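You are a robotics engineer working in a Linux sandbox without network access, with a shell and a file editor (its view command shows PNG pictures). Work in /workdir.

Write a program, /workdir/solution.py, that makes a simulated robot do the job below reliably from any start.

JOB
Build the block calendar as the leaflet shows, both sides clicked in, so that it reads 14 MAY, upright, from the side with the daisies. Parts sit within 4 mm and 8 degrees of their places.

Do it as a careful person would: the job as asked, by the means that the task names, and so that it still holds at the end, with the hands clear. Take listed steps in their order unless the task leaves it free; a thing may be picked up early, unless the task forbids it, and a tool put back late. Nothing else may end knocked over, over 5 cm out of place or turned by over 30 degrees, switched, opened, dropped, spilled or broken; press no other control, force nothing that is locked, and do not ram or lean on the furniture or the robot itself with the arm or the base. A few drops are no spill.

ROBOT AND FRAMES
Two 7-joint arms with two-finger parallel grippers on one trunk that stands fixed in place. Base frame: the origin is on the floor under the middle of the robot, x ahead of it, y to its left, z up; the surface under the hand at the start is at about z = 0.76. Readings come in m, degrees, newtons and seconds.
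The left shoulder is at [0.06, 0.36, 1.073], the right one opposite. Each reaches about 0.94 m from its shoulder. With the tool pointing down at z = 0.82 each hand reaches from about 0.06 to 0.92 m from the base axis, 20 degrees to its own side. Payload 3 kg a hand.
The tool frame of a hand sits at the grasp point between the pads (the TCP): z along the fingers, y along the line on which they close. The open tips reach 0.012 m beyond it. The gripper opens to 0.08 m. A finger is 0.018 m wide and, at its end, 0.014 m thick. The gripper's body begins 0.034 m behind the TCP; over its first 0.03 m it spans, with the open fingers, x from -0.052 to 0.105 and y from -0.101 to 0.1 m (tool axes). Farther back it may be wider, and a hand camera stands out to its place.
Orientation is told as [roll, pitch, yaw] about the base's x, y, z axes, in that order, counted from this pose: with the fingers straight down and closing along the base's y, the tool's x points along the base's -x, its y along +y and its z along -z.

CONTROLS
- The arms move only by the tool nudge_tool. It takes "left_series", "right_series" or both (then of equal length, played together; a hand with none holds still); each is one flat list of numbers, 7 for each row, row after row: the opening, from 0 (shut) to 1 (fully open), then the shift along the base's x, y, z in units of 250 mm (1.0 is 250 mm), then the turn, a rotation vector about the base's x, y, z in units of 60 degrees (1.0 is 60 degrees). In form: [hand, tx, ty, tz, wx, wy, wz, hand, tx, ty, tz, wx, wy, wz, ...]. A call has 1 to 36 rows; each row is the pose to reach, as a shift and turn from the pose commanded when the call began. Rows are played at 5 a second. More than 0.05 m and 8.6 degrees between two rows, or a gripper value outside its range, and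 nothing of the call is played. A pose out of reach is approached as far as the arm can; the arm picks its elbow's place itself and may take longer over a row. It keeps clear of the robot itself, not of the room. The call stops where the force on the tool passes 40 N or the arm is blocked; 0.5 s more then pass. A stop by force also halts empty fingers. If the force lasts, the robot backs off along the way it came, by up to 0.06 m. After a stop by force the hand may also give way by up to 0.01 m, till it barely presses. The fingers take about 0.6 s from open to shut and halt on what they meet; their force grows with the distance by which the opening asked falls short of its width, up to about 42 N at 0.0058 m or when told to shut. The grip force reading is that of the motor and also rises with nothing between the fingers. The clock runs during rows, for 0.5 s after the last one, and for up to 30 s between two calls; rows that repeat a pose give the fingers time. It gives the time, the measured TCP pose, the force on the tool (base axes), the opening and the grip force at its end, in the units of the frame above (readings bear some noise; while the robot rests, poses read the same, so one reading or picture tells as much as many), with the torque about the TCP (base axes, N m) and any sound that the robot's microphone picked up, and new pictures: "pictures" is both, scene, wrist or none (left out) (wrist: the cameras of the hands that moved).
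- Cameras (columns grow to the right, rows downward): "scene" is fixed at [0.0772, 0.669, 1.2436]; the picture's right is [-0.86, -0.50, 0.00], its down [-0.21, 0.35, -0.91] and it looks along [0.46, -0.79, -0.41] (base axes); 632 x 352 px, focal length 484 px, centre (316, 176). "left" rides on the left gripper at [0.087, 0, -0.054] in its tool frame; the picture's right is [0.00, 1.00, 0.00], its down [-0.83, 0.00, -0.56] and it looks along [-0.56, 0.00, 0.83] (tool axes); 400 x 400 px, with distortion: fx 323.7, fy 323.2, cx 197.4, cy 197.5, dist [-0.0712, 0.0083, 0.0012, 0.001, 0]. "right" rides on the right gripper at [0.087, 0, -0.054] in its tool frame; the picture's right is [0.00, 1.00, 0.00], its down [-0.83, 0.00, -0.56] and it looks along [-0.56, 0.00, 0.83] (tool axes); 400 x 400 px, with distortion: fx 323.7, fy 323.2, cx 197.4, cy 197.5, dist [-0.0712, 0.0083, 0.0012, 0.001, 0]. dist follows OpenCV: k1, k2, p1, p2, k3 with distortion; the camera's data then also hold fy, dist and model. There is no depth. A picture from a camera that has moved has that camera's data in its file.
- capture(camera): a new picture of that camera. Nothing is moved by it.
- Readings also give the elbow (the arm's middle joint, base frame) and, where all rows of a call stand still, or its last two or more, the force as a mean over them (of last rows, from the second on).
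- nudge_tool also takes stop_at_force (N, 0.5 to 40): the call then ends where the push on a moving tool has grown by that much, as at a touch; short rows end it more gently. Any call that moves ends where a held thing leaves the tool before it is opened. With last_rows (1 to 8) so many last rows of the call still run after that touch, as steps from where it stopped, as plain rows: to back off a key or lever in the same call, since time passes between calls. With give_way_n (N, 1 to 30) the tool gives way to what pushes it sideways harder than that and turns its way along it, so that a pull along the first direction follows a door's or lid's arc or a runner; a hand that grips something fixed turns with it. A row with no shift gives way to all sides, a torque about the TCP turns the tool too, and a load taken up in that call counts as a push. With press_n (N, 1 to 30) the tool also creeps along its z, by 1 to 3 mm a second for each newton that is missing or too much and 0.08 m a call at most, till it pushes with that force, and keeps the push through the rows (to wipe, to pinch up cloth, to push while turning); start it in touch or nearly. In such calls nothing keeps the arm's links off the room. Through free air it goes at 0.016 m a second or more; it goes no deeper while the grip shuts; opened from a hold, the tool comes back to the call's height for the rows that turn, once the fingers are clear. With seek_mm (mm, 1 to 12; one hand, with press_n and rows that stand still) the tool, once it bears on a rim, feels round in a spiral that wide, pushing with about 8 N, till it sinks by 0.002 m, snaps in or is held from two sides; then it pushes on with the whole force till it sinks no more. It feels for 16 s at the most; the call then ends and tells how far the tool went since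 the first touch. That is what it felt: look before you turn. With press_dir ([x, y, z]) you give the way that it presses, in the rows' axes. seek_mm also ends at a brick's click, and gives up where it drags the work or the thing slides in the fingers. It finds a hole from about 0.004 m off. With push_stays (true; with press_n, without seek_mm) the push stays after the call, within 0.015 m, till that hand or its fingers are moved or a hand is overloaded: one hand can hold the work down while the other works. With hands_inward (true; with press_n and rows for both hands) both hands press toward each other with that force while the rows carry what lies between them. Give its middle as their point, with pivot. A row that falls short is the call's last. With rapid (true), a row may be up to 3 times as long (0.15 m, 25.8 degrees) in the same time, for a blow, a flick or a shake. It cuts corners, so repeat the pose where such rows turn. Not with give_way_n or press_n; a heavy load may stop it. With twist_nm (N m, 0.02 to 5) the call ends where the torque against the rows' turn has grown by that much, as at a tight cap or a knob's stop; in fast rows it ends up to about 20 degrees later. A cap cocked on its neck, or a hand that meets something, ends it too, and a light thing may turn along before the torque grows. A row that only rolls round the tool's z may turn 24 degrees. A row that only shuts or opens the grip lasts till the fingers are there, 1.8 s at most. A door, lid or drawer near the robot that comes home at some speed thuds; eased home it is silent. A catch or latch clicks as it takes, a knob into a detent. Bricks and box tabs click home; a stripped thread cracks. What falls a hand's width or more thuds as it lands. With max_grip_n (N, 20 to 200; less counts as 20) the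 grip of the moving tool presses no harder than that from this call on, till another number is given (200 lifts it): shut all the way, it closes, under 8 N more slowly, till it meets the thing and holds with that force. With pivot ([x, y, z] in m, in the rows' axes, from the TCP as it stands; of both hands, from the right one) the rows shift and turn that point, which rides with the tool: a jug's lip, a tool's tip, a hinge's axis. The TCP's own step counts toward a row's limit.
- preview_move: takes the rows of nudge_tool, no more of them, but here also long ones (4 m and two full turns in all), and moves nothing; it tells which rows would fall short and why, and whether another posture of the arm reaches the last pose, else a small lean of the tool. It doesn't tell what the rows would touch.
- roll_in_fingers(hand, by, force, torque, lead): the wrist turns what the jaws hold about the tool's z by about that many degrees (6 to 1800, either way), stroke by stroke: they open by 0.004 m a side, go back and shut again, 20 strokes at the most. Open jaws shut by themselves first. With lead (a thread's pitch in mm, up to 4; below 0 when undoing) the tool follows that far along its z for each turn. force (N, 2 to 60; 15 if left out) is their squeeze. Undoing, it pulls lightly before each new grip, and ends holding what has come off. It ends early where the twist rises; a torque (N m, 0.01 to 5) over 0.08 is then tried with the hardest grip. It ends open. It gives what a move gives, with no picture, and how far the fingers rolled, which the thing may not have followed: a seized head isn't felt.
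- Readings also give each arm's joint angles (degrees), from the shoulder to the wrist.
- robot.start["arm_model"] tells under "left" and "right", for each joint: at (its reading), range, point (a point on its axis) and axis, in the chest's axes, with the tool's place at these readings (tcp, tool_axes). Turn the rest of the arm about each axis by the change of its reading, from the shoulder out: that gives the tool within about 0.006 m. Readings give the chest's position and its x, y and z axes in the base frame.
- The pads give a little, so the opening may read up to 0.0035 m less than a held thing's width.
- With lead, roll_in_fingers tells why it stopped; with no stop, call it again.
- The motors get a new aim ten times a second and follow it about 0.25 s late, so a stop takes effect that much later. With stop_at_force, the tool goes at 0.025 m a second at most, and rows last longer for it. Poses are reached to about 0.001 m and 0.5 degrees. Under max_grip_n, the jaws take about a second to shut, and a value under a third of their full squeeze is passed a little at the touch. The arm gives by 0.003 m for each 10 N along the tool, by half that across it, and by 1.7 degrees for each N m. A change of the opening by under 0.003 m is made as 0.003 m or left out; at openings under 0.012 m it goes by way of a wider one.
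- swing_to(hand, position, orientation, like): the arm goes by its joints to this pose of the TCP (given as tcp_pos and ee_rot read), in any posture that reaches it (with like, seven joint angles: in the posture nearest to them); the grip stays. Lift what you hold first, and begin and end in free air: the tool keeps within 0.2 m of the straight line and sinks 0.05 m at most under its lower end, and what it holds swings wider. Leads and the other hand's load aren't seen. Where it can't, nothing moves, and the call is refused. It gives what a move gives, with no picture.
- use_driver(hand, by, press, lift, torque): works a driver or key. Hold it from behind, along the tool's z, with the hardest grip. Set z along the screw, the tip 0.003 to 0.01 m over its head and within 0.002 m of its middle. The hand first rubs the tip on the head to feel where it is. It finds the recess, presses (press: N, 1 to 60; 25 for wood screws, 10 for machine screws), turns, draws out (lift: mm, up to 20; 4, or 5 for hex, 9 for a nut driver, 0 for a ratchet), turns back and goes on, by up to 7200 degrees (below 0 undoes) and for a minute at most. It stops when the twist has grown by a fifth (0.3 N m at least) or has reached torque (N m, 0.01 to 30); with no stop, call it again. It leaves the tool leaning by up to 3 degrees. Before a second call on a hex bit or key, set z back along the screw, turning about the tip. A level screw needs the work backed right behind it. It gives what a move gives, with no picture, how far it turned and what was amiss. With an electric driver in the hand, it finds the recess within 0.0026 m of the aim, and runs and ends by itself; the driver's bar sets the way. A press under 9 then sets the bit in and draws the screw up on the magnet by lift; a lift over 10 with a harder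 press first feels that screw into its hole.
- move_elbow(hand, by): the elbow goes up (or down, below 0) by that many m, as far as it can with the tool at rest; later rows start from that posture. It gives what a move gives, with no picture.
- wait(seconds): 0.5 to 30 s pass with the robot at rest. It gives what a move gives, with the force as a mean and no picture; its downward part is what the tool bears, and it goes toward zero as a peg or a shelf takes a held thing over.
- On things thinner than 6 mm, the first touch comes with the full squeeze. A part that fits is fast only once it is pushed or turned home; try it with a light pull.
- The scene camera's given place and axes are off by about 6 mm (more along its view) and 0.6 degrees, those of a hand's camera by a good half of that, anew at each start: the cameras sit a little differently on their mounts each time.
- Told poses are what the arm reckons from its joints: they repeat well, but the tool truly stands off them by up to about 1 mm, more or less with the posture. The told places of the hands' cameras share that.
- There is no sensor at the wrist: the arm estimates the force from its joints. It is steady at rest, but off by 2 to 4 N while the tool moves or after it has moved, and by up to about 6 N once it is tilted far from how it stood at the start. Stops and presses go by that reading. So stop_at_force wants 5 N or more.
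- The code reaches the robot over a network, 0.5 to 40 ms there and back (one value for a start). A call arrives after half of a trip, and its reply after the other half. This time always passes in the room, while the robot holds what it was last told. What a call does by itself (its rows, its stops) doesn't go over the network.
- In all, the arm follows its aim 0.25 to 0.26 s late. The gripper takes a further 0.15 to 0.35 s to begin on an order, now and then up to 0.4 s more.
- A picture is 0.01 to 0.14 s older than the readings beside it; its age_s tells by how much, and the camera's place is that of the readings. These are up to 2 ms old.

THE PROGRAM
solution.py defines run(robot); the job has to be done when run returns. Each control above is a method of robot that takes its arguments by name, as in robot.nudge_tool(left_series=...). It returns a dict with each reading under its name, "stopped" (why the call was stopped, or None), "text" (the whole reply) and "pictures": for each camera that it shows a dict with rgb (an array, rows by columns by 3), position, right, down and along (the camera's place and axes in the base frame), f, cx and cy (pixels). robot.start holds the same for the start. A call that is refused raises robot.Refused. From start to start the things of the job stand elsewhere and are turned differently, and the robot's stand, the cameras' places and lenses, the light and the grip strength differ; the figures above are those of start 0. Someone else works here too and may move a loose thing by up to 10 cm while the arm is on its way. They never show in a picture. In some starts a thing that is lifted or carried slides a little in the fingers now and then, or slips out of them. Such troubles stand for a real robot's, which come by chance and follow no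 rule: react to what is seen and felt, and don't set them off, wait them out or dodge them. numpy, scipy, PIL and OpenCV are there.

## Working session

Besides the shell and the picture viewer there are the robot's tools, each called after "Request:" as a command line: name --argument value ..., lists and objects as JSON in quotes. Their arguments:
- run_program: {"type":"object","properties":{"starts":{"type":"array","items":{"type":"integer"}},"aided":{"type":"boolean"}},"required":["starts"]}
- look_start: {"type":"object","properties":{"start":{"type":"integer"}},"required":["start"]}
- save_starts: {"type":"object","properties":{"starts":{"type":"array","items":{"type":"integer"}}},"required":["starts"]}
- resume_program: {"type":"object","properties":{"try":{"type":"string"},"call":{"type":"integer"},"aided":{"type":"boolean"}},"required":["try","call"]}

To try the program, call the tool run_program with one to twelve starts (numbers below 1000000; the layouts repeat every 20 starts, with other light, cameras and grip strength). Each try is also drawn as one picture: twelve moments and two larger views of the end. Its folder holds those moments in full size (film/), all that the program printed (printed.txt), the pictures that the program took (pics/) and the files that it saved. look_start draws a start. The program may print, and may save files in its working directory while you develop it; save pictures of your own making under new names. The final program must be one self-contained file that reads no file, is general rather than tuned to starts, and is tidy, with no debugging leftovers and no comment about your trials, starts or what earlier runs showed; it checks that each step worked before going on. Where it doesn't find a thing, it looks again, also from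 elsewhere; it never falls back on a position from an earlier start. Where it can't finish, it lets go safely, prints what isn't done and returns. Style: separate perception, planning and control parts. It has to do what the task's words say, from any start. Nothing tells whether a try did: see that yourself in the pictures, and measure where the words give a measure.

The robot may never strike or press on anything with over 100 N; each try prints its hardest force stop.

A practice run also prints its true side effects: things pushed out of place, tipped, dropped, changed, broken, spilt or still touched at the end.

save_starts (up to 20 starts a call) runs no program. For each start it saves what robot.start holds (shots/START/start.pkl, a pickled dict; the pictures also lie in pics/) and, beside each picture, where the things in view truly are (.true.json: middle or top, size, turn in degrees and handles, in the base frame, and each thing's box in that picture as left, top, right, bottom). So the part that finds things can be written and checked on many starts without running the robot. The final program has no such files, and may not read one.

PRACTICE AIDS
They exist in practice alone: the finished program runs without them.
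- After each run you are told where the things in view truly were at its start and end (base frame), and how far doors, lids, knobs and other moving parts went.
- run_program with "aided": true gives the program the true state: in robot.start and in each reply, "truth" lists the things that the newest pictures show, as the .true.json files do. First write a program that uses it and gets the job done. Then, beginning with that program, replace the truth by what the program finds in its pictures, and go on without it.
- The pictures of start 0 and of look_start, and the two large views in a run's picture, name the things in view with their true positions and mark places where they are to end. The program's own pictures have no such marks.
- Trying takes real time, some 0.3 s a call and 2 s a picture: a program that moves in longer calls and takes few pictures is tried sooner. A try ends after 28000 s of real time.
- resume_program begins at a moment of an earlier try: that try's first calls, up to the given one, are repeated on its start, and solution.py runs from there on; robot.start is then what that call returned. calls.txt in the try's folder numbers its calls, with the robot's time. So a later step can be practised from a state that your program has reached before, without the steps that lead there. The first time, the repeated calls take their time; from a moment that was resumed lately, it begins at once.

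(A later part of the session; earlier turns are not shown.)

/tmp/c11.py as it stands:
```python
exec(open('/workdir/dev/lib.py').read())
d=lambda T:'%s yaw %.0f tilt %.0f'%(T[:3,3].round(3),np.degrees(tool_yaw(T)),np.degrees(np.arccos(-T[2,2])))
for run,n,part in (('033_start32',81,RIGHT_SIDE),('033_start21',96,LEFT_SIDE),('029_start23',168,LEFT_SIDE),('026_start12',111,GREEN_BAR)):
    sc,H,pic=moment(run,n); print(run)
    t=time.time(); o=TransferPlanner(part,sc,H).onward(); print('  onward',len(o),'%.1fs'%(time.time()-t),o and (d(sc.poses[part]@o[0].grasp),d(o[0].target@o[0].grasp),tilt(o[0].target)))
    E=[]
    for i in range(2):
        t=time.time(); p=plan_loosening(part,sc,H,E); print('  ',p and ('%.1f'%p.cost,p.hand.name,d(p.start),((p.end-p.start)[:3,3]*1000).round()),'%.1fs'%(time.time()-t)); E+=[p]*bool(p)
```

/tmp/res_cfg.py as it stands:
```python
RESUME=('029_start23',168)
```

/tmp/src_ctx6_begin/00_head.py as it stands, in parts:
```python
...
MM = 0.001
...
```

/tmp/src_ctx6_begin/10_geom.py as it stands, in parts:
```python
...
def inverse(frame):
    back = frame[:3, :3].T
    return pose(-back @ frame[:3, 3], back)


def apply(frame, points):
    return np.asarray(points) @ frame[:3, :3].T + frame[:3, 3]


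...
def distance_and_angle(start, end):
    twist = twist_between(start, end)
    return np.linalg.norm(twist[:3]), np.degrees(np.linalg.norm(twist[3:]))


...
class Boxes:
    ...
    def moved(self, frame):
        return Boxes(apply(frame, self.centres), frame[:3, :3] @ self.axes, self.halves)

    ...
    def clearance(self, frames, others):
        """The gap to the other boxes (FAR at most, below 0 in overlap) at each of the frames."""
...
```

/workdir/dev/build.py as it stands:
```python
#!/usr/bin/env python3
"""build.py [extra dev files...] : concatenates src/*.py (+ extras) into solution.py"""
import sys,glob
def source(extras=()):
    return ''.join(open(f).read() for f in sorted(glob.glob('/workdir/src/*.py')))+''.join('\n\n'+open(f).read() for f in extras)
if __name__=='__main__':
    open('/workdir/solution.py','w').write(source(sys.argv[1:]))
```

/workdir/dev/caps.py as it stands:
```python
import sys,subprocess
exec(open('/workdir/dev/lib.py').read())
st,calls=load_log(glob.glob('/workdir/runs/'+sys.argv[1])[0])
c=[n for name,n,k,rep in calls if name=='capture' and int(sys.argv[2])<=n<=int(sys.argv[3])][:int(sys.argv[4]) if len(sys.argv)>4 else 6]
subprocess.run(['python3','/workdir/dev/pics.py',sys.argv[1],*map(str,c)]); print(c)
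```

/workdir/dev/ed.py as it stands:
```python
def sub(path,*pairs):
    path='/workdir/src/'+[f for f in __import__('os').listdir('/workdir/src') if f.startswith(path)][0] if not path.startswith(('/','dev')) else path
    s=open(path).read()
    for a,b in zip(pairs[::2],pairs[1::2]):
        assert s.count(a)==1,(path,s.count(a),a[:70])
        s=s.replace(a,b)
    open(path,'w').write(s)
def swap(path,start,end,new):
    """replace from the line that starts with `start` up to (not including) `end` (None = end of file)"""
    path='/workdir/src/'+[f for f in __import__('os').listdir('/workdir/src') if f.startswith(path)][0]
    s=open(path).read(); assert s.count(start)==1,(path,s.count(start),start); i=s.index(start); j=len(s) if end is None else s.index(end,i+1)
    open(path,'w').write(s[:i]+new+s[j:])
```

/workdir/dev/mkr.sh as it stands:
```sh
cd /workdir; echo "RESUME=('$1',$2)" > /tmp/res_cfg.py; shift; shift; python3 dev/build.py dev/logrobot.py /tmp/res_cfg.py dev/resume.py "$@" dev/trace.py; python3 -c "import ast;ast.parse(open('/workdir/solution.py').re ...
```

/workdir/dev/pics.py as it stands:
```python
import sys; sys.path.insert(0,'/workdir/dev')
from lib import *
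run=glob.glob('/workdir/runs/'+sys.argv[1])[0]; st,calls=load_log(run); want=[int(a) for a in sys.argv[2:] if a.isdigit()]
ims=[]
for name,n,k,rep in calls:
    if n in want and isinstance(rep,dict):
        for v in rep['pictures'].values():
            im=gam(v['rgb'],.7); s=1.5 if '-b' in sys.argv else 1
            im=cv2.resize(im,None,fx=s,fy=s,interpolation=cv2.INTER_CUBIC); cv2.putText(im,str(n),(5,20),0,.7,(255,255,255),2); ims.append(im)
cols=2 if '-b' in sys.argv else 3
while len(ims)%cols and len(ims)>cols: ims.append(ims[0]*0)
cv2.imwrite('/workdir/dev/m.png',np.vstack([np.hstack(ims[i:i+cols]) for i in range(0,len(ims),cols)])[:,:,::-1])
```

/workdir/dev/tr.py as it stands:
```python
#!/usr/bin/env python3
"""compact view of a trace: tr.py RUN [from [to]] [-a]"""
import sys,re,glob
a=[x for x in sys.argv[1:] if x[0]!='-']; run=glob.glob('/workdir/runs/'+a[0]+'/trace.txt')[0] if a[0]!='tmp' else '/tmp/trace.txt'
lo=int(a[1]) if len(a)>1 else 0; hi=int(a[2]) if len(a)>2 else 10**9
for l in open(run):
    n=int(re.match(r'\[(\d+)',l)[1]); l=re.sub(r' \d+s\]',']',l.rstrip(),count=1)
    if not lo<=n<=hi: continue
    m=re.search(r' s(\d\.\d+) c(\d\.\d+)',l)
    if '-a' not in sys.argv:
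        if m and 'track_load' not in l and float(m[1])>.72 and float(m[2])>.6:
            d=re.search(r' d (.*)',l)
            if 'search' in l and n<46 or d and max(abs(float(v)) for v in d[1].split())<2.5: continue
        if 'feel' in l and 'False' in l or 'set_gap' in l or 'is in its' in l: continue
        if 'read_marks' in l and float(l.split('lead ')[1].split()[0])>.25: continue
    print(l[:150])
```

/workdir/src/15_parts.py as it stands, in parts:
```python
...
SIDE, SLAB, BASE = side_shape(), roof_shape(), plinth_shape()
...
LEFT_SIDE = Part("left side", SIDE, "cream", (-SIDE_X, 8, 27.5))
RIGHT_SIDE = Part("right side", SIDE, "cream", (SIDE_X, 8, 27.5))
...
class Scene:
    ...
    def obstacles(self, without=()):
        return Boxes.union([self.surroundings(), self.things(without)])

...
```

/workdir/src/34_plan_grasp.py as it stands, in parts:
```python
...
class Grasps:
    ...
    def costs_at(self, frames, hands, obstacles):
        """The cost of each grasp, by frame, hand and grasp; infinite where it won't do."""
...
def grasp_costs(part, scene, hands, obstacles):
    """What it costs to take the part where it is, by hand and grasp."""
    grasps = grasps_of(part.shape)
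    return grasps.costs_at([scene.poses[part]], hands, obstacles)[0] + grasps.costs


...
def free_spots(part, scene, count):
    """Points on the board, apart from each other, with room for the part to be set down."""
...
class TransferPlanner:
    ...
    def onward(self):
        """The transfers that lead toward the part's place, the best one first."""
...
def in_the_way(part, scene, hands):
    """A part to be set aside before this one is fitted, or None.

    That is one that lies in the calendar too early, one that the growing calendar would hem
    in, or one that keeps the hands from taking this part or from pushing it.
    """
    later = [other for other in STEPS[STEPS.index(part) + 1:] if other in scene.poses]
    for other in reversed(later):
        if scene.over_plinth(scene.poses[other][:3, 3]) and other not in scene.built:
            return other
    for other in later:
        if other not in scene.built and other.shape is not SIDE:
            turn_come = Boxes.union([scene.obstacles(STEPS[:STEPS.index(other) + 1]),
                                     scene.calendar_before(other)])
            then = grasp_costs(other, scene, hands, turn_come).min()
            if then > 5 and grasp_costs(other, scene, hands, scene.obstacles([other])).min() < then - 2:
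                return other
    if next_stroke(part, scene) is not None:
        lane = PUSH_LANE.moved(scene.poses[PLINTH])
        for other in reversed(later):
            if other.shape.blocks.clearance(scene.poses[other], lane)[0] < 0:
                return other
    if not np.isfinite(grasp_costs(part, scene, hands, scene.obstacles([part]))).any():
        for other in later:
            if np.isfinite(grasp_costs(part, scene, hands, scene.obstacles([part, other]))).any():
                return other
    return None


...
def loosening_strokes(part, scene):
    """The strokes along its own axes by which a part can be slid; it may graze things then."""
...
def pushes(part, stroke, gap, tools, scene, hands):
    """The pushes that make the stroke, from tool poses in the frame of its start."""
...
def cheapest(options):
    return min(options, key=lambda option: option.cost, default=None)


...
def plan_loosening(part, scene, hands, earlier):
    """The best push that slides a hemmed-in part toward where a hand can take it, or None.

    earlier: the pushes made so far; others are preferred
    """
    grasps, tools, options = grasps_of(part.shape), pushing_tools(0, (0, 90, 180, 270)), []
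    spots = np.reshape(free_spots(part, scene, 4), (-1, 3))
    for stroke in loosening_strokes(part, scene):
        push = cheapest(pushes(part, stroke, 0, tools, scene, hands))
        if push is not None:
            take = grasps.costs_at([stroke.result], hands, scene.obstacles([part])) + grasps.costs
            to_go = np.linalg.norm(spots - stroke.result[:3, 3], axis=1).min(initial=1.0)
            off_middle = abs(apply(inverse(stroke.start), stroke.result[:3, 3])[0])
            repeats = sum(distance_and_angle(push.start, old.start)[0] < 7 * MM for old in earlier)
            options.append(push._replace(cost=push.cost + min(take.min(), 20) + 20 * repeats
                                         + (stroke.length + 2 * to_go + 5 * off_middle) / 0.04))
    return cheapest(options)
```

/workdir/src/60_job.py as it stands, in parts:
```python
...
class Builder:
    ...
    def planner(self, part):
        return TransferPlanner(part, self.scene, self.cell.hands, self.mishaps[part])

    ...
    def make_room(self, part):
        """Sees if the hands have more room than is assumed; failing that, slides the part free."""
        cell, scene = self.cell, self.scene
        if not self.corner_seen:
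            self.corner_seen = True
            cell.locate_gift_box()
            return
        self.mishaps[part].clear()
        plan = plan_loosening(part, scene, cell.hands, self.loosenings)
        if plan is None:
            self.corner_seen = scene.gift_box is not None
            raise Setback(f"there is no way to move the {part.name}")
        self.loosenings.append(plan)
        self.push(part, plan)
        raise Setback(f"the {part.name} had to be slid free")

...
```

```bash
cd /workdir; cp -r src /tmp/src_ctx7_begin; cat dev/ed.py; cat > /tmp/e18.py <<'E'
exec(open('/workdir/dev/ed.py').read())
sub('34','''    in, or one that keeps the hands from taking this part or from pushing it.
''','''    in, or one that keeps the hands from taking this part or from pushing or sliding it.
''','''        for other in later:
            if np.isfinite(grasp_costs(part, scene, hands, scene.obstacles([part, other]))).any():
                return other
''','''        room = part.shape.blocks.moved(scene.poses[part])
        for other in later:
            freed = grasp_costs(part, scene, hands, scene.obstacles([part, other]))
            if (np.isfinite(freed).any()
                    or other.shape.blocks.clearance(scene.poses[other], room)[0] < 6 * MM):
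                return other
''')
swap('34','''    spots = np.reshape(free_spots(part, scene, 4), (-1, 3))''','''    return cheapest(options)''','''    spots = np.reshape(free_spots(part, scene, 4), (-1, 3))

    def to_go(frame):
        return np.linalg.norm(spots - frame[:3, 3], axis=1).min(initial=1.0)

    for stroke in loosening_strokes(part, scene):
        push = cheapest(pushes(part, stroke, 0, tools, scene, hands))
        if push is None:
            continue
        take = grasps.costs_at([stroke.result], hands, scene.obstacles([part])) + grasps.costs
        if np.isfinite(take).any() or to_go(stroke.result) < to_go(scene.poses[part]) - 5 * MM:
            off_middle = abs(apply(inverse(stroke.start), stroke.result[:3, 3])[0])
            repeats = sum(distance_and_angle(push.start, old.start)[0] < 7 * MM for old in earlier)
            lengths = stroke.length + 2 * to_go(stroke.result) + 5 * off_middle
            options.append(push._replace(
                cost=push.cost + min(take.min(), 20) + 20 * repeats + lengths / 0.04))
''')
sub('60','''        """Sees if the hands have more room than is assumed; failing that, slides the part free."""
        cell, scene = self.cell, self.scene
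''','''        """Sees to a part that no hand can take on its way.

        The other side will do as well for the first slot. The hands may have more room than is
        assumed. Failing that, the part is slid free.
        """
        cell, scene = self.cell, self.scene
        if part is RIGHT_SIDE and LEFT_SIDE in scene.poses and self.planner(LEFT_SIDE).onward():
            scene.poses[part], scene.poses[LEFT_SIDE] = scene.poses[LEFT_SIDE], scene.poses[part]
            return
''')
E
python3 /tmp/e18.py; tail -30 src/34_plan_grasp.py; python3 /tmp/c11.py
```

```text
def sub(path,*pairs):
    path='/workdir/src/'+[f for f in __import__('os').listdir('/workdir/src') if f.startswith(path)][0] if not path.startswith(('/','dev')) else path
    s=open(path).read()
    for a,b in zip(pairs[::2],pairs[1::2]):
        assert s.count(a)==1,(path,s.count(a),a[:70])
        s=s.replace(a,b)
    open(path,'w').write(s)
def swap(path,start,end,new):
    """replace from the line that starts with `start` up to (not including) `end` (None = end of file)"""
    path='/workdir/src/'+[f for f in __import__('os').listdir('/workdir/src') if f.startswith(path)][0]
    s=open(path).read(); assert s.count(start)==1,(path,s.count(start),start); i=s.index(start); j=len(s) if end is None else s.index(end,i+1)
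    open(path,'w').write(s[:i]+new+s[j:])
    """The best way to make a bar's next stroke with the back of a finger, or None."""
    stroke = next_stroke(part, scene)
    return stroke and cheapest(
        push for gap in (0.03, 0.05, 0.065, 0.08)
        for push in pushes(part, stroke, gap, pushing_tools(gap, (0, 180)), scene, hands))


def plan_loosening(part, scene, hands, earlier):
    """The best push that slides a hemmed-in part toward where a hand can take it, or None.

    earlier: the pushes made so far; others are preferred
    """
    grasps, tools, options = grasps_of(part.shape), pushing_tools(0, (0, 90, 180, 270)), []
    spots = np.reshape(free_spots(part, scene, 4), (-1, 3))

    def to_go(frame):
        return np.linalg.norm(spots - frame[:3, 3], axis=1).min(initial=1.0)

    for stroke in loosening_strokes(part, scene):
        push = cheapest(pushes(part, stroke, 0, tools, scene, hands))
        if push is None:
            continue
        take = grasps.costs_at([stroke.result], hands, scene.obstacles([part])) + grasps.costs
        if np.isfinite(take).any() or to_go(stroke.result) < to_go(scene.poses[part]) - 5 * MM:
            off_middle = abs(apply(inverse(stroke.start), stroke.result[:3, 3])[0])
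            repeats = sum(distance_and_angle(push.start, old.start)[0] < 7 * MM for old in earlier)
            lengths = stroke.length + 2 * to_go(stroke.result) + 5 * off_middle
            options.append(push._replace(
                cost=push.cost + min(take.min(), 20) + 20 * repeats + lengths / 0.04))
    return cheapest(options)
033_start32
  onward 0 0.4s []
   None 0.4s
   None 0.5s
033_start21
  onward 40 12.4s ('[0.793 0.121 0.798] yaw -14 tilt 8', '[ 0.616 -0.156  0.798] yaw 179 tilt 21', np.float64(20.00000000000001))
   None 1.1s
   None 1.1s
029_start23
  onward 80 10.3s ('[0.672 0.166 0.796] yaw -92 tilt 0', '[0.603 0.2   0.78 ] yaw 180 tilt 0', np.float64(0.0))
   ('15.2', 'left', '[0.672 0.178 0.797] yaw -92 tilt 0', array([ -0., -18.,   0.])) 2.2s
   ('16.6', 'left', '[0.661 0.179 0.797] yaw -92 tilt 0', array([ -0., -18.,   0.])) 2.2s
026_start12
  onward 80 16.2s ('[ 0.788 -0.182  0.779] yaw -179 tilt 44', '[ 0.563 -0.039  0.787] yaw 180 tilt 24', np.float64(19.999999999999993))
   None 2.3s
   None 2.0s
```

```bash
cd /workdir; python3 - <<'E'
exec(open('/workdir/dev/ed.py').read())
sub('34','''        for other in later:
            freed =''','''        for other in [other for other in later if other.shape is not SIDE]:
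            freed =''')
E
cat /tmp/until.py dev/x_stop.py dev/resume.py; python3 dev/tr.py 033_start32 74 90; sh dev/mkr.sh 033_start32 81 /tmp/until.py dev/x_stop.py; ls runs | tail -12
```

```text
UNTIL=[RIGHT_SIDE,LEFT_SIDE]
_xm=Builder.missing
Builder.missing=lambda b:[p for p in _xm(b) if p in UNTIL]
Builder.inspect=lambda b:True
def _resume_cell(c,robot):
    """dev only: takes up the logged scene of RESUME=(run, call)"""
    run_,n=RESUME; f=open('/workdir/runs/%s/log.pkl'%run_,'rb'); st=_pickle.load(f); last=st
    try:
        while True:
            name,k,kw,rep=_pickle.load(f)
            if k<=n and isinstance(rep,dict) and 'left_tcp_pos' in rep: last=rep
    except EOFError: pass
    class S: start=st
    c.hands=[Hand(S,h) for h in('left','right')]
    f=open('/workdir/runs/%s/scenes.pkl'%run_,'rb'); best=None
    try:
        while True:
            s=_pickle.load(f)
            if s[0]>n: break
            best=s
    except EOFError: pass
    B={p.name:p for p in STEPS+[PLINTH]}
    sc=Scene(best[1]); sc.poses={B[k]:v for k,v in best[2].items()}; sc.built=[B[k] for k in best[3]]; sc.read={B[k] for k in best[4]}; sc.gift_box=best[6]
    for h,co,l in zip(c.hands,best[5],best[7]):
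        h.robot=robot; h._note(last); h.aim=h.tool; h.opening=min(h.gap,WIDEST_GAP); h.mount.correction=co; h.mount.slack=1.5*MM; h.load=l and Load(B[l[0]],l[1],l[2])
        if l: h.opening=0.
    c.scene=sc; c.active=min(c.hands,key=lambda h:abs(abs(h.tool[1,3]))); c.calendar_strayed=False
Cell.__init__=_resume_cell
Cell.survey=lambda c:None
_bi=Builder.__init__
def _binit(b,r): _bi(b,r); b.clicked={p for p in b.scene.built if p.shape is SIDE}
Builder.__init__=_binit
[78] sits right side False off -194.7 37.6 -27.7 -5.4 106.5 8.3
[78] >> Trying again: there is no way to move the right side.
[81] sits right side False off -194.3 38.1 -28.1 -5.3 106.4 8.0
[81] >> Trying again: there is no way to move the right side.
[84] track_calendar s0.72 c0.82 v0.61 n37 d 0.9 -0.1 -0.1 0.1 0.1 -0.2
[84] sits right side False off -194.7 36.5 -27.8 -5.7 106.4 8.3
[84] >> Trying again: there is no way to move the right side.
[87] sits right side False off -194.6 36.4 -28.1 -5.6 106.4 8.3
[87] >> Trying again: there is no way to move the right side.
[90] sits right side False off -194.3 37.4 -27.9 -5.3 106.4 8.1
[90] >> Trying again: there is no way to move the right side.
029_start24
029_start26
029_start28
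030_start23
031_start23
032_start23
033_start21
033_start22
033_start25
033_start26
033_start30
033_start32
```

```bash
cd /workdir; sh dev/mkr.sh 033_start32 81
```

```text
(no output)
```

Request:
resume_program --try "033_start32" --call 81 --aided true

```text
start 32: the program ran to its end; ended at 945 s after 349 calls; force stops 0; side effects: none; picture: runs/034_start32/film.png
truly, at the start (base frame, m): green month bar middle [0.795, -0.183, 0.766], turned -88.0 degrees; orange month bar middle [0.56, 0.129, 0.772], turned 113.0 degrees; yellow month bar middle [0.668, -0.03, 0.772], turned -42.0 degrees; pink date cube middle [0.608, 0.367, 0.785], turned -92.0 degrees; blue date cube middle [0.703, 0.205, 0.785], turned -111.0 degrees; calendar roof middle [0.579, -0.19, 0.771], turned 98.0 degrees; calendar side middle [0.715, 0.333, 0.809], turned -90.0 degrees; calendar side middle [0.715, 0.287, 0.809], turned -90.0 degrees; box lid middle [0.87, -0.26, 0.857], turned -90.0 degrees; teal work board middle [0.645, 0.11, 0.77], turned -90.0 degrees; calendar plinth middle [0.677, 0.11, 0.78], turned -90.0 degrees; gift box middle [0.87, -0.26, 0.808], turned -90.0 degrees; long marker cap middle [0.871, 0.432, 0.775], turned 83.0 degrees
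truly, at the end (base frame, m): green month bar middle [0.795, -0.183, 0.766], turned -88.0 degrees; orange month bar middle [0.56, 0.129, 0.772], turned 113.0 degrees; yellow month bar middle [0.668, -0.03, 0.772], turned -42.0 degrees; pink date cube middle [0.608, 0.367, 0.785], turned -92.0 degrees; blue date cube middle [0.565, -0.06, 0.785], turned -120.0 degrees; calendar roof middle [0.579, -0.19, 0.771], turned 98.0 degrees; calendar side middle [0.715, 0.202, 0.813], turned -90.0 degrees; calendar side middle [0.715, 0.286, 0.828], turned 90.0 degrees
truly, parts that move: lemon print bag clip lever turns from 0 (shut) to 20 (open) degrees: -0 at the start, -0 to -0 on the way, -0 at the end; top right drawer cabinet drawer slides from 0 (shut) to 315 (open) mm: 0 at the start, 0 to 0 on the way, 0 at the end; embosser lever turns from -22 (shut) to 2 (open) degrees: -22 at the start, -22 to -22 on the way, -22 at the end; second right drawer cabinet drawer slides from 0 (shut) to 315 (open) mm: 0 at the start, 0 to 0 on the way, 0 at the end; label maker print key slides from 0 (shut) to 2 (open) mm: -0 at the start, -0 to -0 on the way, -0 at the end; label maker power key slides from 0 (shut) to 2 (open) mm: -0 at the start, -0 to -0 on the way, -0 at the end
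[348] Not finished, as the left side isn't seen well enough. Not in place: left side, green bar, orange bar, yellow bar, pink cube, blue cube, roof.
```

```bash
cd /workdir; python3 dev/tr.py 034_start32 | cut -c1-170 | head -90
```

```text
[7] track_calendar s0.72 c0.83 v0.62 n37 d 0.9 -0.3 -0.1 0.0 0.1 -0.0
[7] sits right side False off -194.7 37.2 -28.0 -5.2 106.3 8.2
[8] track_calendar s0.70 c0.81 v0.62 n37 d -0.1 -0.0 0.0 0.0 -0.0 -0.0
[8] TRANSFER blue cube left w38 [ 0.  0. 11.] [0.703 0.205 0.795] yaw -21 tilt 0 -> [ 0.565 -0.059  0.795] yaw -30 tilt 0 False
[18] track_load blue cube s0.96 c0.83 v0.91 n39 d(tool) 0.1 0.8 -0.3 0.2 0.9 0.1
[28] sits right side False off -194.7 37.9 -27.8 -5.4 106.4 8.4
[30] sits right side False off -266.1 29.5 -2.1 0.1 -0.2 0.3
[30] TRANSFER right side left w8 [ 0.  0. 15.] [0.714 0.334 0.822] yaw 0 tilt 0 -> [0.685 0.068 0.824] yaw 0 tilt 0 True
[40] track_load right side s1.00 c0.92 v0.77 n28 d(tool) -0.1 0.9 0.2 0.2 -0.0 0.1
[42] feel left True z 0.8242 err 1.2 -0.4 35.1 -0.1 -0.2 0.1 F [-0.5, 0.1, 2.5] snap
[49] sits right side True off -0.2 0.0 -0.0 0.1 -0.1 0.4
[53] sits left side False off -108.2 39.5 -27.9 -4.8 106.3 8.2
[58] search_gift_box s0.64 c0.74 v1.00 n130 at (array([ 0.8706, -0.2596,  0.8579]), np.float64(0.3194314816142672))
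[63] sits left side False off -108.3 39.8 -28.2 -4.8 106.4 8.1
[63] PUSH left side left gap 0 [0.754 0.288 0.796] tilt 8 [-33.  -5.   0.]
[73] >> Trying again: the left side had to be slid free.
[74] track left side s0.17 c0.76 v0.83 n38 d 5.2 -1.7 -11.8 -16.7 0.4 1.9
[74] search left side s0.44 c0.83 v0.92 n38 dbt0.06 at [0.71  0.241 0.769]
[76] track left side s0.39 c0.82 v0.78 n35 d 3.4 -0.5 -11.8 -16.7 0.3 3.2
[76] search left side s0.36 c0.75 v0.97 n40 dbt0.05 at [0.7   0.247 0.77 ]
[76] track left side s0.23 c0.77 v0.79 n74 d 4.7 -0.5 -11.8 -16.8 0.8 -0.5
[76] search_tumbled left side s0.95 c0.92 v1.00 n91 dbt0.06 n=2 at [0.702 0.25  0.779] tilt 14 d 9.3 -9.2 -2.7 -3.3 -4.9 19.0
[76] sits left side False off -95.0 19.3 -30.8 -19.2 101.1 25.4
[76] TRANSFER left side left w42 [-10.   0.   0.] [0.702 0.247 0.789] yaw -62 tilt 14 -> [0.585 0.021 0.78 ] yaw 150 tilt 0 False
[87] track_load left side s0.90 c0.90 v0.95 n38 d(tool) -1.3 1.0 0.2 -0.3 -0.1 0.0
[87] search blue cube s0.44 c0.54 v0.50 n30 dbt0.04 at [ 0.578 -0.05   0.784]
[94] sits left side False off 130.3 -101.0 -39.5 46.4 -81.2 46.4
[94] TRANSFER left side left w42 [-12.   0.   5.] [0.581 0.025 0.781] yaw -30 tilt 30 -> [0.684 0.166 0.814] yaw 91 tilt 60 True
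[97] search left side s0.80 c0.94 v1.00 n34 dbt0.00 at [0.584 0.023 0.77 ]
[106] track_load left side s0.93 c0.92 v0.99 n36 d(tool) -0.3 0.6 3.0 0.3 3.0 0.2
[107] feel left True z 0.8250 err 0.2 -0.2 9.6 -0.3 0.1 -0.2 F [-0.5, 1.6, -1.1]
[108] feel left True z 0.8250 err 0.1 0.3 35.0 0.1 0.0 -0.0 F [0.5, 1.7, -1.6]
[109] feel left True z 0.8238 err 0.0 -0.4 33.8 -0.0 0.1 -0.1 F [0.8, 1.9, -1.5]
[111] feel left True z 0.8220 err -1.6 0.6 35.3 0.2 -0.2 0.5 F [1.5, 1.6, 0.0]
[111] seek () {} z 0.8220 F [1.5, 1.6, 0.0]  stopped in row 3 (left hand): the force on the tool changed by as much as was asked; the c
[112] _call left short | 1.7 -0.7 9.1 -0.4 0.1 -0.1 q [12.1, 46.2, -7.7, 99.6, 79.4, 64.2, 39.4]
[112] feel left True z 0.7961 err 1.7 -0.7 9.1 -0.4 0.1 -0.1 F [0.9, 1.8, 18.7]
[113] _call left short | -2.5 1.2 -9.8 0.6 0.3 -0.0 q [12.5, 41.8, -8.2, 102.2, 77.6, 64.3, 41.9]
[115] track_load left side s0.16 c0.94 v0.98 n34 d(tool) -2.2 -0.3 -0.0 0.0 -0.1 -0.1
[115] >> Trying again: the left side doesn't sit in the fingers as it should.
[118] track_load left side s0.37 c0.82 v0.99 n35 d(tool) -0.3 -1.1 -0.8 -0.2 -1.9 -0.1
[125] track_calendar s0.86 c0.76 v0.53 n32 d -4.1 4.7 -0.2 -0.1 -0.1 -0.6
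[125] track left side s0.24 c0.62 v1.00 n34 d -0.7 0.6 0.1 0.0 0.0 -0.8
[125] search left side s0.93 c0.94 v0.95 n35 dbt0.02 at [0.559 0.036 0.77 ]
[127] sits left side False off 117.1 -126.3 -39.4 46.2 -81.0 46.2
[127] TRANSFER left side right w42 [-12.   0.  23.] [0.539 0.048 0.781] yaw 150 tilt 51 -> [0.684 0.143 0.832] yaw 91 tilt 39 True
[131] track_calendar s0.80 c0.87 v0.72 n43 d -2.6 4.3 -0.2 0.1 -0.1 -0.3
[140] track_load left side s0.97 c0.89 v0.60 n18 d(tool) 2.1 1.5 4.4 0.0 -0.5 0.0
[140] track_calendar s0.94 c0.00 v1.05 n63 d -0.5 0.0 -0.1 -0.0 0.0 0.2
[140] search pink cube s0.54 c0.68 v0.81 n5 dbt0.17 at [0.574 0.484 0.778]
[141] feel right True z 0.8464 err 0.3 0.5 10.3 0.1 -0.2 -0.1 F [-1.5, 2.4, 2.3]
[142] feel right True z 0.8463 err 0.0 -0.5 34.9 0.0 0.0 0.0 F [-1.2, 3.0, 2.2]
[143] feel right True z 0.8431 err 0.2 0.0 31.8 0.4 0.0 -0.0 F [-0.9, 3.8, 1.8]
[144] _call right short | 1.2 -1.1 10.6 0.1 -0.1 -0.1 q [-3.2, 79.0, 57.7, 73.8, -34.6, 32.0, -52.1]
[144] feel right True z 0.8187 err 1.2 -1.1 10.6 0.1 -0.1 -0.1 F [-4.1, -1.4, 21.1]
[145] _call right short | -1.3 0.9 -10.8 -0.7 0.4 0.1 q [-3.8, 75.5, 58.3, 75.6, -33.7, 33.8, -50.3]
[147] track_load left side s0.33 c0.77 v0.74 n28 d(tool) 4.4 0.2 8.9 -0.1 -1.3 0.1
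[147] >> Trying again: the left side doesn't sit in the fingers as it should.
[149] track_load left side s0.27 c0.53 v0.97 n33 d(tool) -1.0 0.1 0.1 0.0 -0.1 -0.0
[156] track left side s0.44 c0.54 v1.00 n26 d 0.1 2.7 0.1 0.0 0.0 0.4
[156] search left side s1.00 c0.83 v1.00 n29 dbt0.01 at [0.576 0.264 0.77 ]
[158] sits left side False off -103.6 -106.6 -39.0 69.2 -69.5 69.0
[158] TRANSFER left side right w42 [-12.   0.  23.] [0.553 0.264 0.781] yaw 180 tilt 51 -> [0.683 0.149 0.832] yaw 90 tilt 39 True
[168] track_load left side s1.00 c0.90 v0.62 n15 d(tool) 1.3 1.7 0.6 -0.5 1.9 0.4
[168] track_calendar s0.92 c0.00 v1.13 n68 d 0.2 0.2 -0.0 0.0 -0.1 0.0
[168] search pink cube s0.47 c0.64 v0.83 n5 dbt0.17 at [0.569 0.487 0.778]
[169] feel right True z 0.8426 err 0.4 0.2 10.5 0.1 0.0 -0.0 F [-3.0, 0.6, 1.2]
[170] feel right True z 0.8426 err 0.2 -0.2 35.0 0.0 0.0 0.0 F [-2.3, -0.1, 1.2]
[171] feel right True z 0.8425 err 0.1 -0.1 34.9 0.1 -0.1 0.0 F [-1.9, 1.1, 1.6]
[172] seek () {} z 0.8322 F [-1.2, 1.0, 3.9]  stopped in row 3 (right hand): it sank and bears again, or is held from two sides; the com
[173] _call right short | 1.2 0.9 11.0 0.7 -0.3 0.1 q [-1.4, 80.2, 56.5, 72.3, -29.8, 29.5, -57.9]
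[173] feel right True z 0.8082 err 1.2 0.9 11.0 0.7 -0.3 0.1 F [-4.3, 1.5, 24.1] snap
[176] _call right short | -1.5 -0.5 -11.6 -0.6 0.6 -0.1 q [-4.5, 74.3, 57.5, 77.5, -28.7, 31.2, -55.5]
[180] track_calendar s0.73 c0.74 v1.33 n80 d 2.8 5.2 0.6 0.1 0.3 0.9
[180] sits left side False off -7.0 1.3 -0.0 0.1 0.0 1.0
[180] TRANSFER left side left w8 [ 0.  0. 26.] [0.684 0.167 0.835] yaw 1 tilt 0 -> [0.683 0.161 0.835] yaw 0 tilt 0 True
[184] track_calendar s0.96 c0.77 v1.18 n71 d 2.2 6.7 0.3 -0.0 0.1 1.2
[192] track_load left side s0.97 c0.85 v0.92 n33 d(tool) -0.2 1.0 -0.0 -0.0 -0.0 0.1
[192] track_calendar s0.34 c0.79 v1.33 n80 d 6.4 0.7 -0.1 0.0 -0.0 -1.1
[194] track_calendar s0.19 c0.55 v1.07 n64 d 1.8 -3.9 0.0 0.0 -0.0 -1.5
[194] search_calendar s0.36 c0.88 v0.78 n47 d 86.8 -9.4 0.0 0.0 -0.0 88.6
[196] track_calendar s0.10 c0.15 v0.65 n39 d 0.1 7.0 -0.0 -0.0 0.0 0.1
[196] search_calendar s0.13 c0.26 v0.79 n47 d 15.4 -61.2 0.0 0.0 0.0 171.4
[198] track_calendar s0.05 c0.06 v0.70 n42 d -2.1 1.6 -0.0 0.0 0.0 -0.4
[198] search_calendar s0.24 c0.65 v0.45 n27 d 8.4 296.4 -0.0 0.0 -0.0 -119.4
[200] track_calendar s0.21 c0.04 v0.68 n41 d 2.8 -0.6 -0.0 -0.0 0.0 0.5
[200] search_calendar s0.36 c0.74 v0.50 n30 d -0.7 95.4 -0.0 -0.0 0.0 85.2
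[202] track_calendar s0.07 c0.22 v0.66 n40 d 0.7 -4.2 -0.0 -0.0 0.0 0.3
[202] search_calendar s0.19 c0.44 v0.36 n22 d 5.1 187.2 0.0 -0.0 0.0 -88.2
[202] >> Trying again: the calendar isn't seen well enough.
```

```bash
cd /workdir; cat src/40_control.py; for r in runs/02[0-9]_* runs/03*; do [ -f $r/trace.txt ] && awk -v r=$r '/TRANSFER (left|right) side/ && !/ w8 /{p=1; print r": "$0; next} p&&/(feel|seek|Trying|sits)/{print "    "$0} /sits/{p=0}' $r/trace.txt | cut -c1-150; done > /tmp/sides.txt; wc -l /tmp/sides.txt; grep -c TRANSFER /tmp/sides.txt
```

```text
# ======================================================================================
# Control
# ======================================================================================

class Setback(Exception):
    """A step didn't go as planned; looking and planning again may help."""


Load = collections.namedtuple("Load", "part pose width")


class Hand:
    """One arm with its gripper and its camera."""

    ROW_SHIFT, ROW_TURN, ROWS, CALL_TURN = 0.25, 60.0, 36, 150.0

    def __init__(self, robot, name):
        start = robot.start
        self.robot, self.name = robot, name
        chest = pose(start["chest position"], np.array(start["chest axes"]).T)
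        self.kinematics = Kinematics(start["arm_model"][name], chest)
        self.mount = Mount()
        self.load = None
        self.clicks = 0
        self.side = np.sign(self.kinematics.shoulder[1])
        self._note(start)
        self.opening = min(self.gap, WIDEST_GAP)
        self.aim, self._readings = self.tool, 1
        self.camera_on_tool = inverse(self.tool) @ camera_pose(start["pictures"][name])

    def _note(self, reply):
        angles = Rotation.from_euler("xyz", reply[self.name + "_ee_rot"], degrees=True)
        self.tool = pose(reply[self.name + "_tcp_pos"], angles.as_matrix() @ TOOL_DOWN)
        self.gap = reply[self.name + "_finger_gap"]
        self.reply = reply
        self.clicks += any(sound in str(reply.get("heard")) for sound in ("snap", "click"))

    def body(self):
        """The hand and what it carries, with room for that to sag, in the tool's frame."""
        carried = [self.load.part.shape.blocks.moved(shifted(self.load.pose, -sag * self.aim[2, :3]))
                   for sag in (0, SAG)] if self.load else []
        return Boxes.union([hand_boxes(self.gap)] + carried)

    @property
    def lost_load(self):
        return self.load is not None and self.gap < self.load.width - 4 * MM

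    def check_hold(self):
        if self.lost_load:
            raise Setback(f"the {self.load.part.name} slipped out of the fingers")

    def picture(self, shot):
        tool = camera_pose(shot) @ inverse(self.camera_on_tool)
        return Picture(shot, self.mount, tool, self.gap)

    def look(self):
        return self.picture(self.robot.capture(camera=self.name)["pictures"][self.name])

    def _call(self, frames, **options):
        """One call of rows. Rows count from the pose last asked for, so that is kept as aim."""
        rows = []
        for frame in frames:
            twist = twist_between(self.aim, frame)
            rows += [self.opening / WIDEST_GAP, *twist[:3] / self.ROW_SHIFT,
                     *np.degrees(twist[3:]) / self.ROW_TURN]
        options[self.name + "_series"] = [round(float(value), 6) for value in rows]
        try:
            self._note(self.robot.nudge_tool(**options))
        except self.robot.Refused as refusal:
            raise Setback(f"the {self.name} hand refused a move ({refusal})") from refusal
        distance, angle = distance_and_angle(frames[-1], self.tool)
        if self.reply["stopped"] or "press_n" in options or distance > 4 * MM or angle > 3:
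            self.aim, self._readings = self.tool, 1
            return False
        self._readings += 1
        share = max(1 / self._readings, 0.08)
        self.aim = twisted(frames[-1], share * twist_between(frames[-1], self.tool))
        return True

    def _play(self, frames, **options):
        """Runs the tool through the poses. Tells whether it got to the last one."""
        frames = list(frames)
        while frames:
            count = 1
            while (count < min(len(frames), self.ROWS)
                   and distance_and_angle(self.aim, frames[count])[1] < self.CALL_TURN):
                count += 1
            if not self._call(frames[:count], **options):
                return False
            frames = frames[count:]
        return True

    def _eased(self, start, end, stride, angle):
        """The rows of one leg, short ones at its two ends."""
        count = self.kinematics.steps(start, end, stride, angle)
        lengths = np.concatenate([[0.35], np.ones(count - 1), [0.5, 0.15]])
        return list(self.kinematics.between(start, end, np.cumsum(lengths) / lengths.sum()))

    def travel(self, waypoints):
        """Goes along waypoints in free air, more gently with a load."""
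        stride, angle = (0.022, 6.5) if self.load else (0.04, 8.0)
        frames = []
        for start, end in zip([self.aim] + waypoints[1:], waypoints[1:]):
            frames += self._eased(start, end, stride, angle)
        if not self._play(frames + frames[-1:]):
            self.check_hold()
            raise Setback(f"the {self.name} hand didn't get where it was going")

    @property
    def wound_up(self):
        """Tells whether the upper arm's joints have gone round to near their stops."""
        return abs(self.reply[self.name + "_joint angles"][2]) > 85

    def unwind(self):
        """Swings the arm into its usual posture; the tool ends where it is."""
        angles = Rotation.from_matrix(self.aim[:3, :3] @ TOOL_DOWN).as_euler("xyz", degrees=True)
        usual = np.degrees(self.kinematics.solve(self.aim[None])[0][0])
        with contextlib.suppress(self.robot.Refused):
            self._note(self.robot.swing_to(hand=self.name, position=self.aim[:3, 3].tolist(),
                                           orientation=angles.tolist(), like=usual.tolist()))
            self.aim, self._readings = self.tool, 1

    def glide(self, *goals):
        """Goes straight from pose to pose nearby."""
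        self._play(frame for start, end in zip([self.aim, *goals], goals)
                   for frame in self._eased(start, end, 0.008, 3.0))

    def rise(self, height):
        self.glide(shifted(self.aim, height * EZ))

    def back_off(self):
        """Leaves the way it came in."""
        self.glide(*way_in(self.aim)[1::-1])

    def feel(self, *goals, force=7.0, stride=5 * MM):
        """Goes slowly through the poses, until it touches something. Tells whether it did."""
        frames = self.kinematics.along([self.aim, *goals], stride, 1.5)
        return not self._play([*frames, frames[-1]], stop_at_force=force)

    def set_gap(self, gap):
        self.opening = float(np.clip(gap, 0, WIDEST_GAP))
        self._call([self.aim])
        self._call([self.aim] * 2)

    def press(self, force):
        """Pushes down until that force is met, and eases off again."""
        self.feel(shifted(self.aim, -0.035 * EZ), force=force, stride=1.3 * MM)

    def seek(self):
        """Bears lightly on a rim and feels round for the hole. Eases off at the end."""
        self._call([self.aim] * 3, press_n=10, press_dir=[0, 0, -1], seek_mm=3)
        if not self.reply["stopped"]:
            self.press(5)
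115 /tmp/sides.txt
22
```

```bash
cd /workdir; grep -A12 'TRANSFER.*True' /tmp/sides.txt | grep -v False$ | grep -v '^--' | sed 's/runs\///' | cut -c1-140 | head -100
```

```text
027_start9: [101 196s] TRANSFER left side left w42 [-12.   0.   5.] [0.602 0.11  0.781] yaw -0 tilt 30 -> [0.686 0.015 0.813] yaw 90 tilt 60
    [107 212s] feel left False z 0.7812 err -0.2 -0.0 -0.3 -0.1 -0.1 0.2 F [-0.4, 0.4, -0.2] 
    [113 227s] feel left True z 0.8217 err -0.0 -0.2 8.2 0.2 0.0 -0.3 F [5.1, -0.1, -3.3] 
    [114 229s] feel left True z 0.8210 err -0.3 0.7 34.3 -0.0 0.0 0.1 F [4.9, 0.5, -3.4] 
    [115 232s] feel left True z 0.8173 err 0.9 0.2 31.3 -0.6 -0.4 0.1 F [5.6, 0.9, -5.1] snap
    [122 241s] sits left side True off 0.2 -0.0 -0.0 0.1 0.0 -0.0
    [69 131s] feel left False z 0.7802 err 0.0 -0.5 0.4 -0.3 -0.1 0.0 F [-1.0, 0.4, 0.3] 
    [72 135s] >> Trying again: the left hand has no clear way.
    [75 140s] feel left False z 0.7804 err 0.4 -0.3 -0.0 0.1 0.0 -0.1 F [-0.4, 0.8, 0.2] 
    [81 148s] sits right side False off -153.3 -19.6 -39.2 23.6 -87.6 23.5
    [86 159s] feel left False z 0.7799 err -0.2 -0.2 0.1 -0.2 -0.1 -0.2 F [0.5, 1.3, 0.3] 
028_start5: [98 180s] TRANSFER right side left w42 [12.  0.  6.] [ 0.61  -0.12   0.781] yaw -0 tilt 44 -> [0.736 0.079 0.815] yaw 90 tilt 46
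    [103 190s] feel left False z 0.7809 err 0.2 -0.0 0.0 -0.1 -0.3 -0.0 F [0.9, 0.5, -0.7] 
    [113 212s] feel left True z 0.8224 err 0.4 0.1 7.1 -0.1 -0.1 -0.1 F [-0.6, -1.3, -1.3] 
    [114 217s] feel left True z 0.8090 err 1.6 1.2 21.6 -0.2 -0.4 0.1 F [-1.7, 2.2, 3.4] snap
    [121 226s] sits right side True off 0.0 -0.1 0.0 0.0 -0.1 -0.3
029_start21: [219 481s] TRANSFER right side left w42 [-5.  0. 28.] [0.841 0.219 0.845] yaw -173 tilt 30 -> [ 0.736 -0.028  0.837] yaw 90 til
    [221 486s] >> Trying again: the right side isn't where it was.
    [249 553s] sits right side False off -230.3 29.0 0.7 -2.9 -137.0 5.0
029_start21: [249 553s] TRANSFER right side left w42 [-12.   0. -32.] [0.768 0.183 0.842] yaw -91 tilt 5 -> [ 0.584 -0.16   0.782] yaw 180 t
    [253 576s] >> Trying again: the right side isn't where it was.
    [274 624s] sits right side False off -231.6 28.9 1.3 -3.0 -135.7 6.9
029_start21: [274 624s] TRANSFER right side left w42 [ 12.   0. -32.] [0.77  0.184 0.842] yaw -90 tilt 6 -> [ 0.584 -0.16   0.782] yaw 180 t
    [278 649s] >> Trying again: the right side isn't where it was.
031_start23: [76 469s] TRANSFER left side left w42 [-12.   0.   5.] [0.554 0.199 0.781] yaw 3 tilt 30 -> [0.682 0.163 0.813] yaw 90 tilt 60 
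    [83 489s] feel left False z 0.7813 err 0.4 -0.3 0.1 -0.3 0.1 -0.4 F [0.1, -0.5, 0.6] 
    [89 505s] feel left True z 0.8226 err 0.1 -0.4 9.6 -0.0 -0.1 -0.2 F [-0.4, -0.7, 0.6] 
    [90 508s] feel left True z 0.8153 err 0.3 1.0 27.7 -0.4 -0.0 -0.0 F [0.2, 0.1, 1.6] 
    [91 513s] feel left True z 0.7955 err 1.0 0.0 15.2 0.1 -0.0 0.2 F [0.1, -0.9, 4.3] snap
    [100 532s] sits left side True off 0.1 -0.2 -0.1 0.1 0.0 -0.9
032_start23: [26 359s] TRANSFER left side left w24 [-10.   0. -39.] [0.672 0.153 0.796] yaw -91 tilt 0 -> [0.584 0.234 0.78 ] yaw -120 tilt 
    [31 373s] feel left False z 0.7962 err 0.5 -0.0 0.3 -0.0 -0.1 -0.1 F [-0.3, -1.0, 1.2] 
    [37 384s] feel left False z 0.7801 err 0.2 -0.1 0.5 0.0 -0.1 0.0 F [1.6, -1.0, 0.5] 
    [44 393s] sits left side False off -47.8 -118.6 -39.4 23.0 87.9 -22.8
032_start23: [44 393s] TRANSFER left side left w42 [-12.   0.  22.] [0.553 0.18  0.781] yaw -119 tilt 44 -> [0.682 0.163 0.831] yaw -90 tilt
    [49 406s] feel left False z 0.7813 err -0.3 -0.3 0.0 0.1 0.1 0.1 F [0.6, -1.5, -0.9] 
    [55 420s] feel left True z 0.8414 err -0.1 0.4 9.4 0.1 0.0 0.2 F [0.3, 0.3, 0.6] 
```

```bash
cd /workdir; grep -A14 'TRANSFER.*True' /tmp/sides.txt | grep -v False$ | grep -v '^--' | sed 's/runs\///' | cut -c1-140 | sed -n 30,70p; python3 dev/tr.py 034_start32 104 116 -a | cut -c1-200; python3 dev/caps.py 034_start32 106 194 12
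```

```text
    [83 489s] feel left False z 0.7813 err 0.4 -0.3 0.1 -0.3 0.1 -0.4 F [0.1, -0.5, 0.6] 
    [89 505s] feel left True z 0.8226 err 0.1 -0.4 9.6 -0.0 -0.1 -0.2 F [-0.4, -0.7, 0.6] 
    [90 508s] feel left True z 0.8153 err 0.3 1.0 27.7 -0.4 -0.0 -0.0 F [0.2, 0.1, 1.6] 
    [91 513s] feel left True z 0.7955 err 1.0 0.0 15.2 0.1 -0.0 0.2 F [0.1, -0.9, 4.3] snap
    [100 532s] sits left side True off 0.1 -0.2 -0.1 0.1 0.0 -0.9
032_start23: [26 359s] TRANSFER left side left w24 [-10.   0. -39.] [0.672 0.153 0.796] yaw -91 tilt 0 -> [0.584 0.234 0.78 ] yaw -120 tilt 
    [31 373s] feel left False z 0.7962 err 0.5 -0.0 0.3 -0.0 -0.1 -0.1 F [-0.3, -1.0, 1.2] 
    [37 384s] feel left False z 0.7801 err 0.2 -0.1 0.5 0.0 -0.1 0.0 F [1.6, -1.0, 0.5] 
    [44 393s] sits left side False off -47.8 -118.6 -39.4 23.0 87.9 -22.8
032_start23: [44 393s] TRANSFER left side left w42 [-12.   0.  22.] [0.553 0.18  0.781] yaw -119 tilt 44 -> [0.682 0.163 0.831] yaw -90 tilt
    [49 406s] feel left False z 0.7813 err -0.3 -0.3 0.0 0.1 0.1 0.1 F [0.6, -1.5, -0.9] 
    [55 420s] feel left True z 0.8414 err -0.1 0.4 9.4 0.1 0.0 0.2 F [0.3, 0.3, 0.6] 
    [56 422s] feel left True z 0.8338 err 0.6 0.1 27.4 0.0 -0.1 -0.0 F [-0.2, -1.0, 2.4] 
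    [57 428s] feel left True z 0.8141 err 0.3 -1.1 15.3 0.6 -0.2 -0.2 F [-0.1, -1.6, 1.2] snap
[106] track_load left side s0.93 c0.92 v0.99 n36 d(tool) -0.3 0.6 3.0 0.3 3.0 0.2
[106] track_calendar s0.92 c0.87 v1.14 n68 d 0.3 -0.1 0.3 -0.0 0.0 0.3
[107] feel left True z 0.8250 err 0.2 -0.2 9.6 -0.3 0.1 -0.2 F [-0.5, 1.6, -1.1]
[108] feel left True z 0.8250 err 0.1 0.3 35.0 0.1 0.0 -0.0 F [0.5, 1.7, -1.6]
[109] feel left True z 0.8238 err 0.0 -0.4 33.8 -0.0 0.1 -0.1 F [0.8, 1.9, -1.5]
[111] feel left True z 0.8220 err -1.6 0.6 35.3 0.2 -0.2 0.5 F [1.5, 1.6, 0.0]
[111] seek () {} z 0.8220 F [1.5, 1.6, 0.0]  stopped in row 3 (left hand): the force on the tool changed by as much as was asked; the c
[112] _call left short | 1.7 -0.7 9.1 -0.4 0.1 -0.1 q [12.1, 46.2, -7.7, 99.6, 79.4, 64.2, 39.4]
[112] feel left True z 0.7961 err 1.7 -0.7 9.1 -0.4 0.1 -0.1 F [0.9, 1.8, 18.7]
[113] _call left short | -2.5 1.2 -9.8 0.6 0.3 -0.0 q [12.5, 41.8, -8.2, 102.2, 77.6, 64.3, 41.9]
[115] track_load left side s0.16 c0.94 v0.98 n34 d(tool) -2.2 -0.3 -0.0 0.0 -0.1 -0.1
[115] >> Trying again: the left side doesn't sit in the fingers as it should.
[106, 115, 118, 125, 127, 131, 140, 147, 149, 156, 158, 160]
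```

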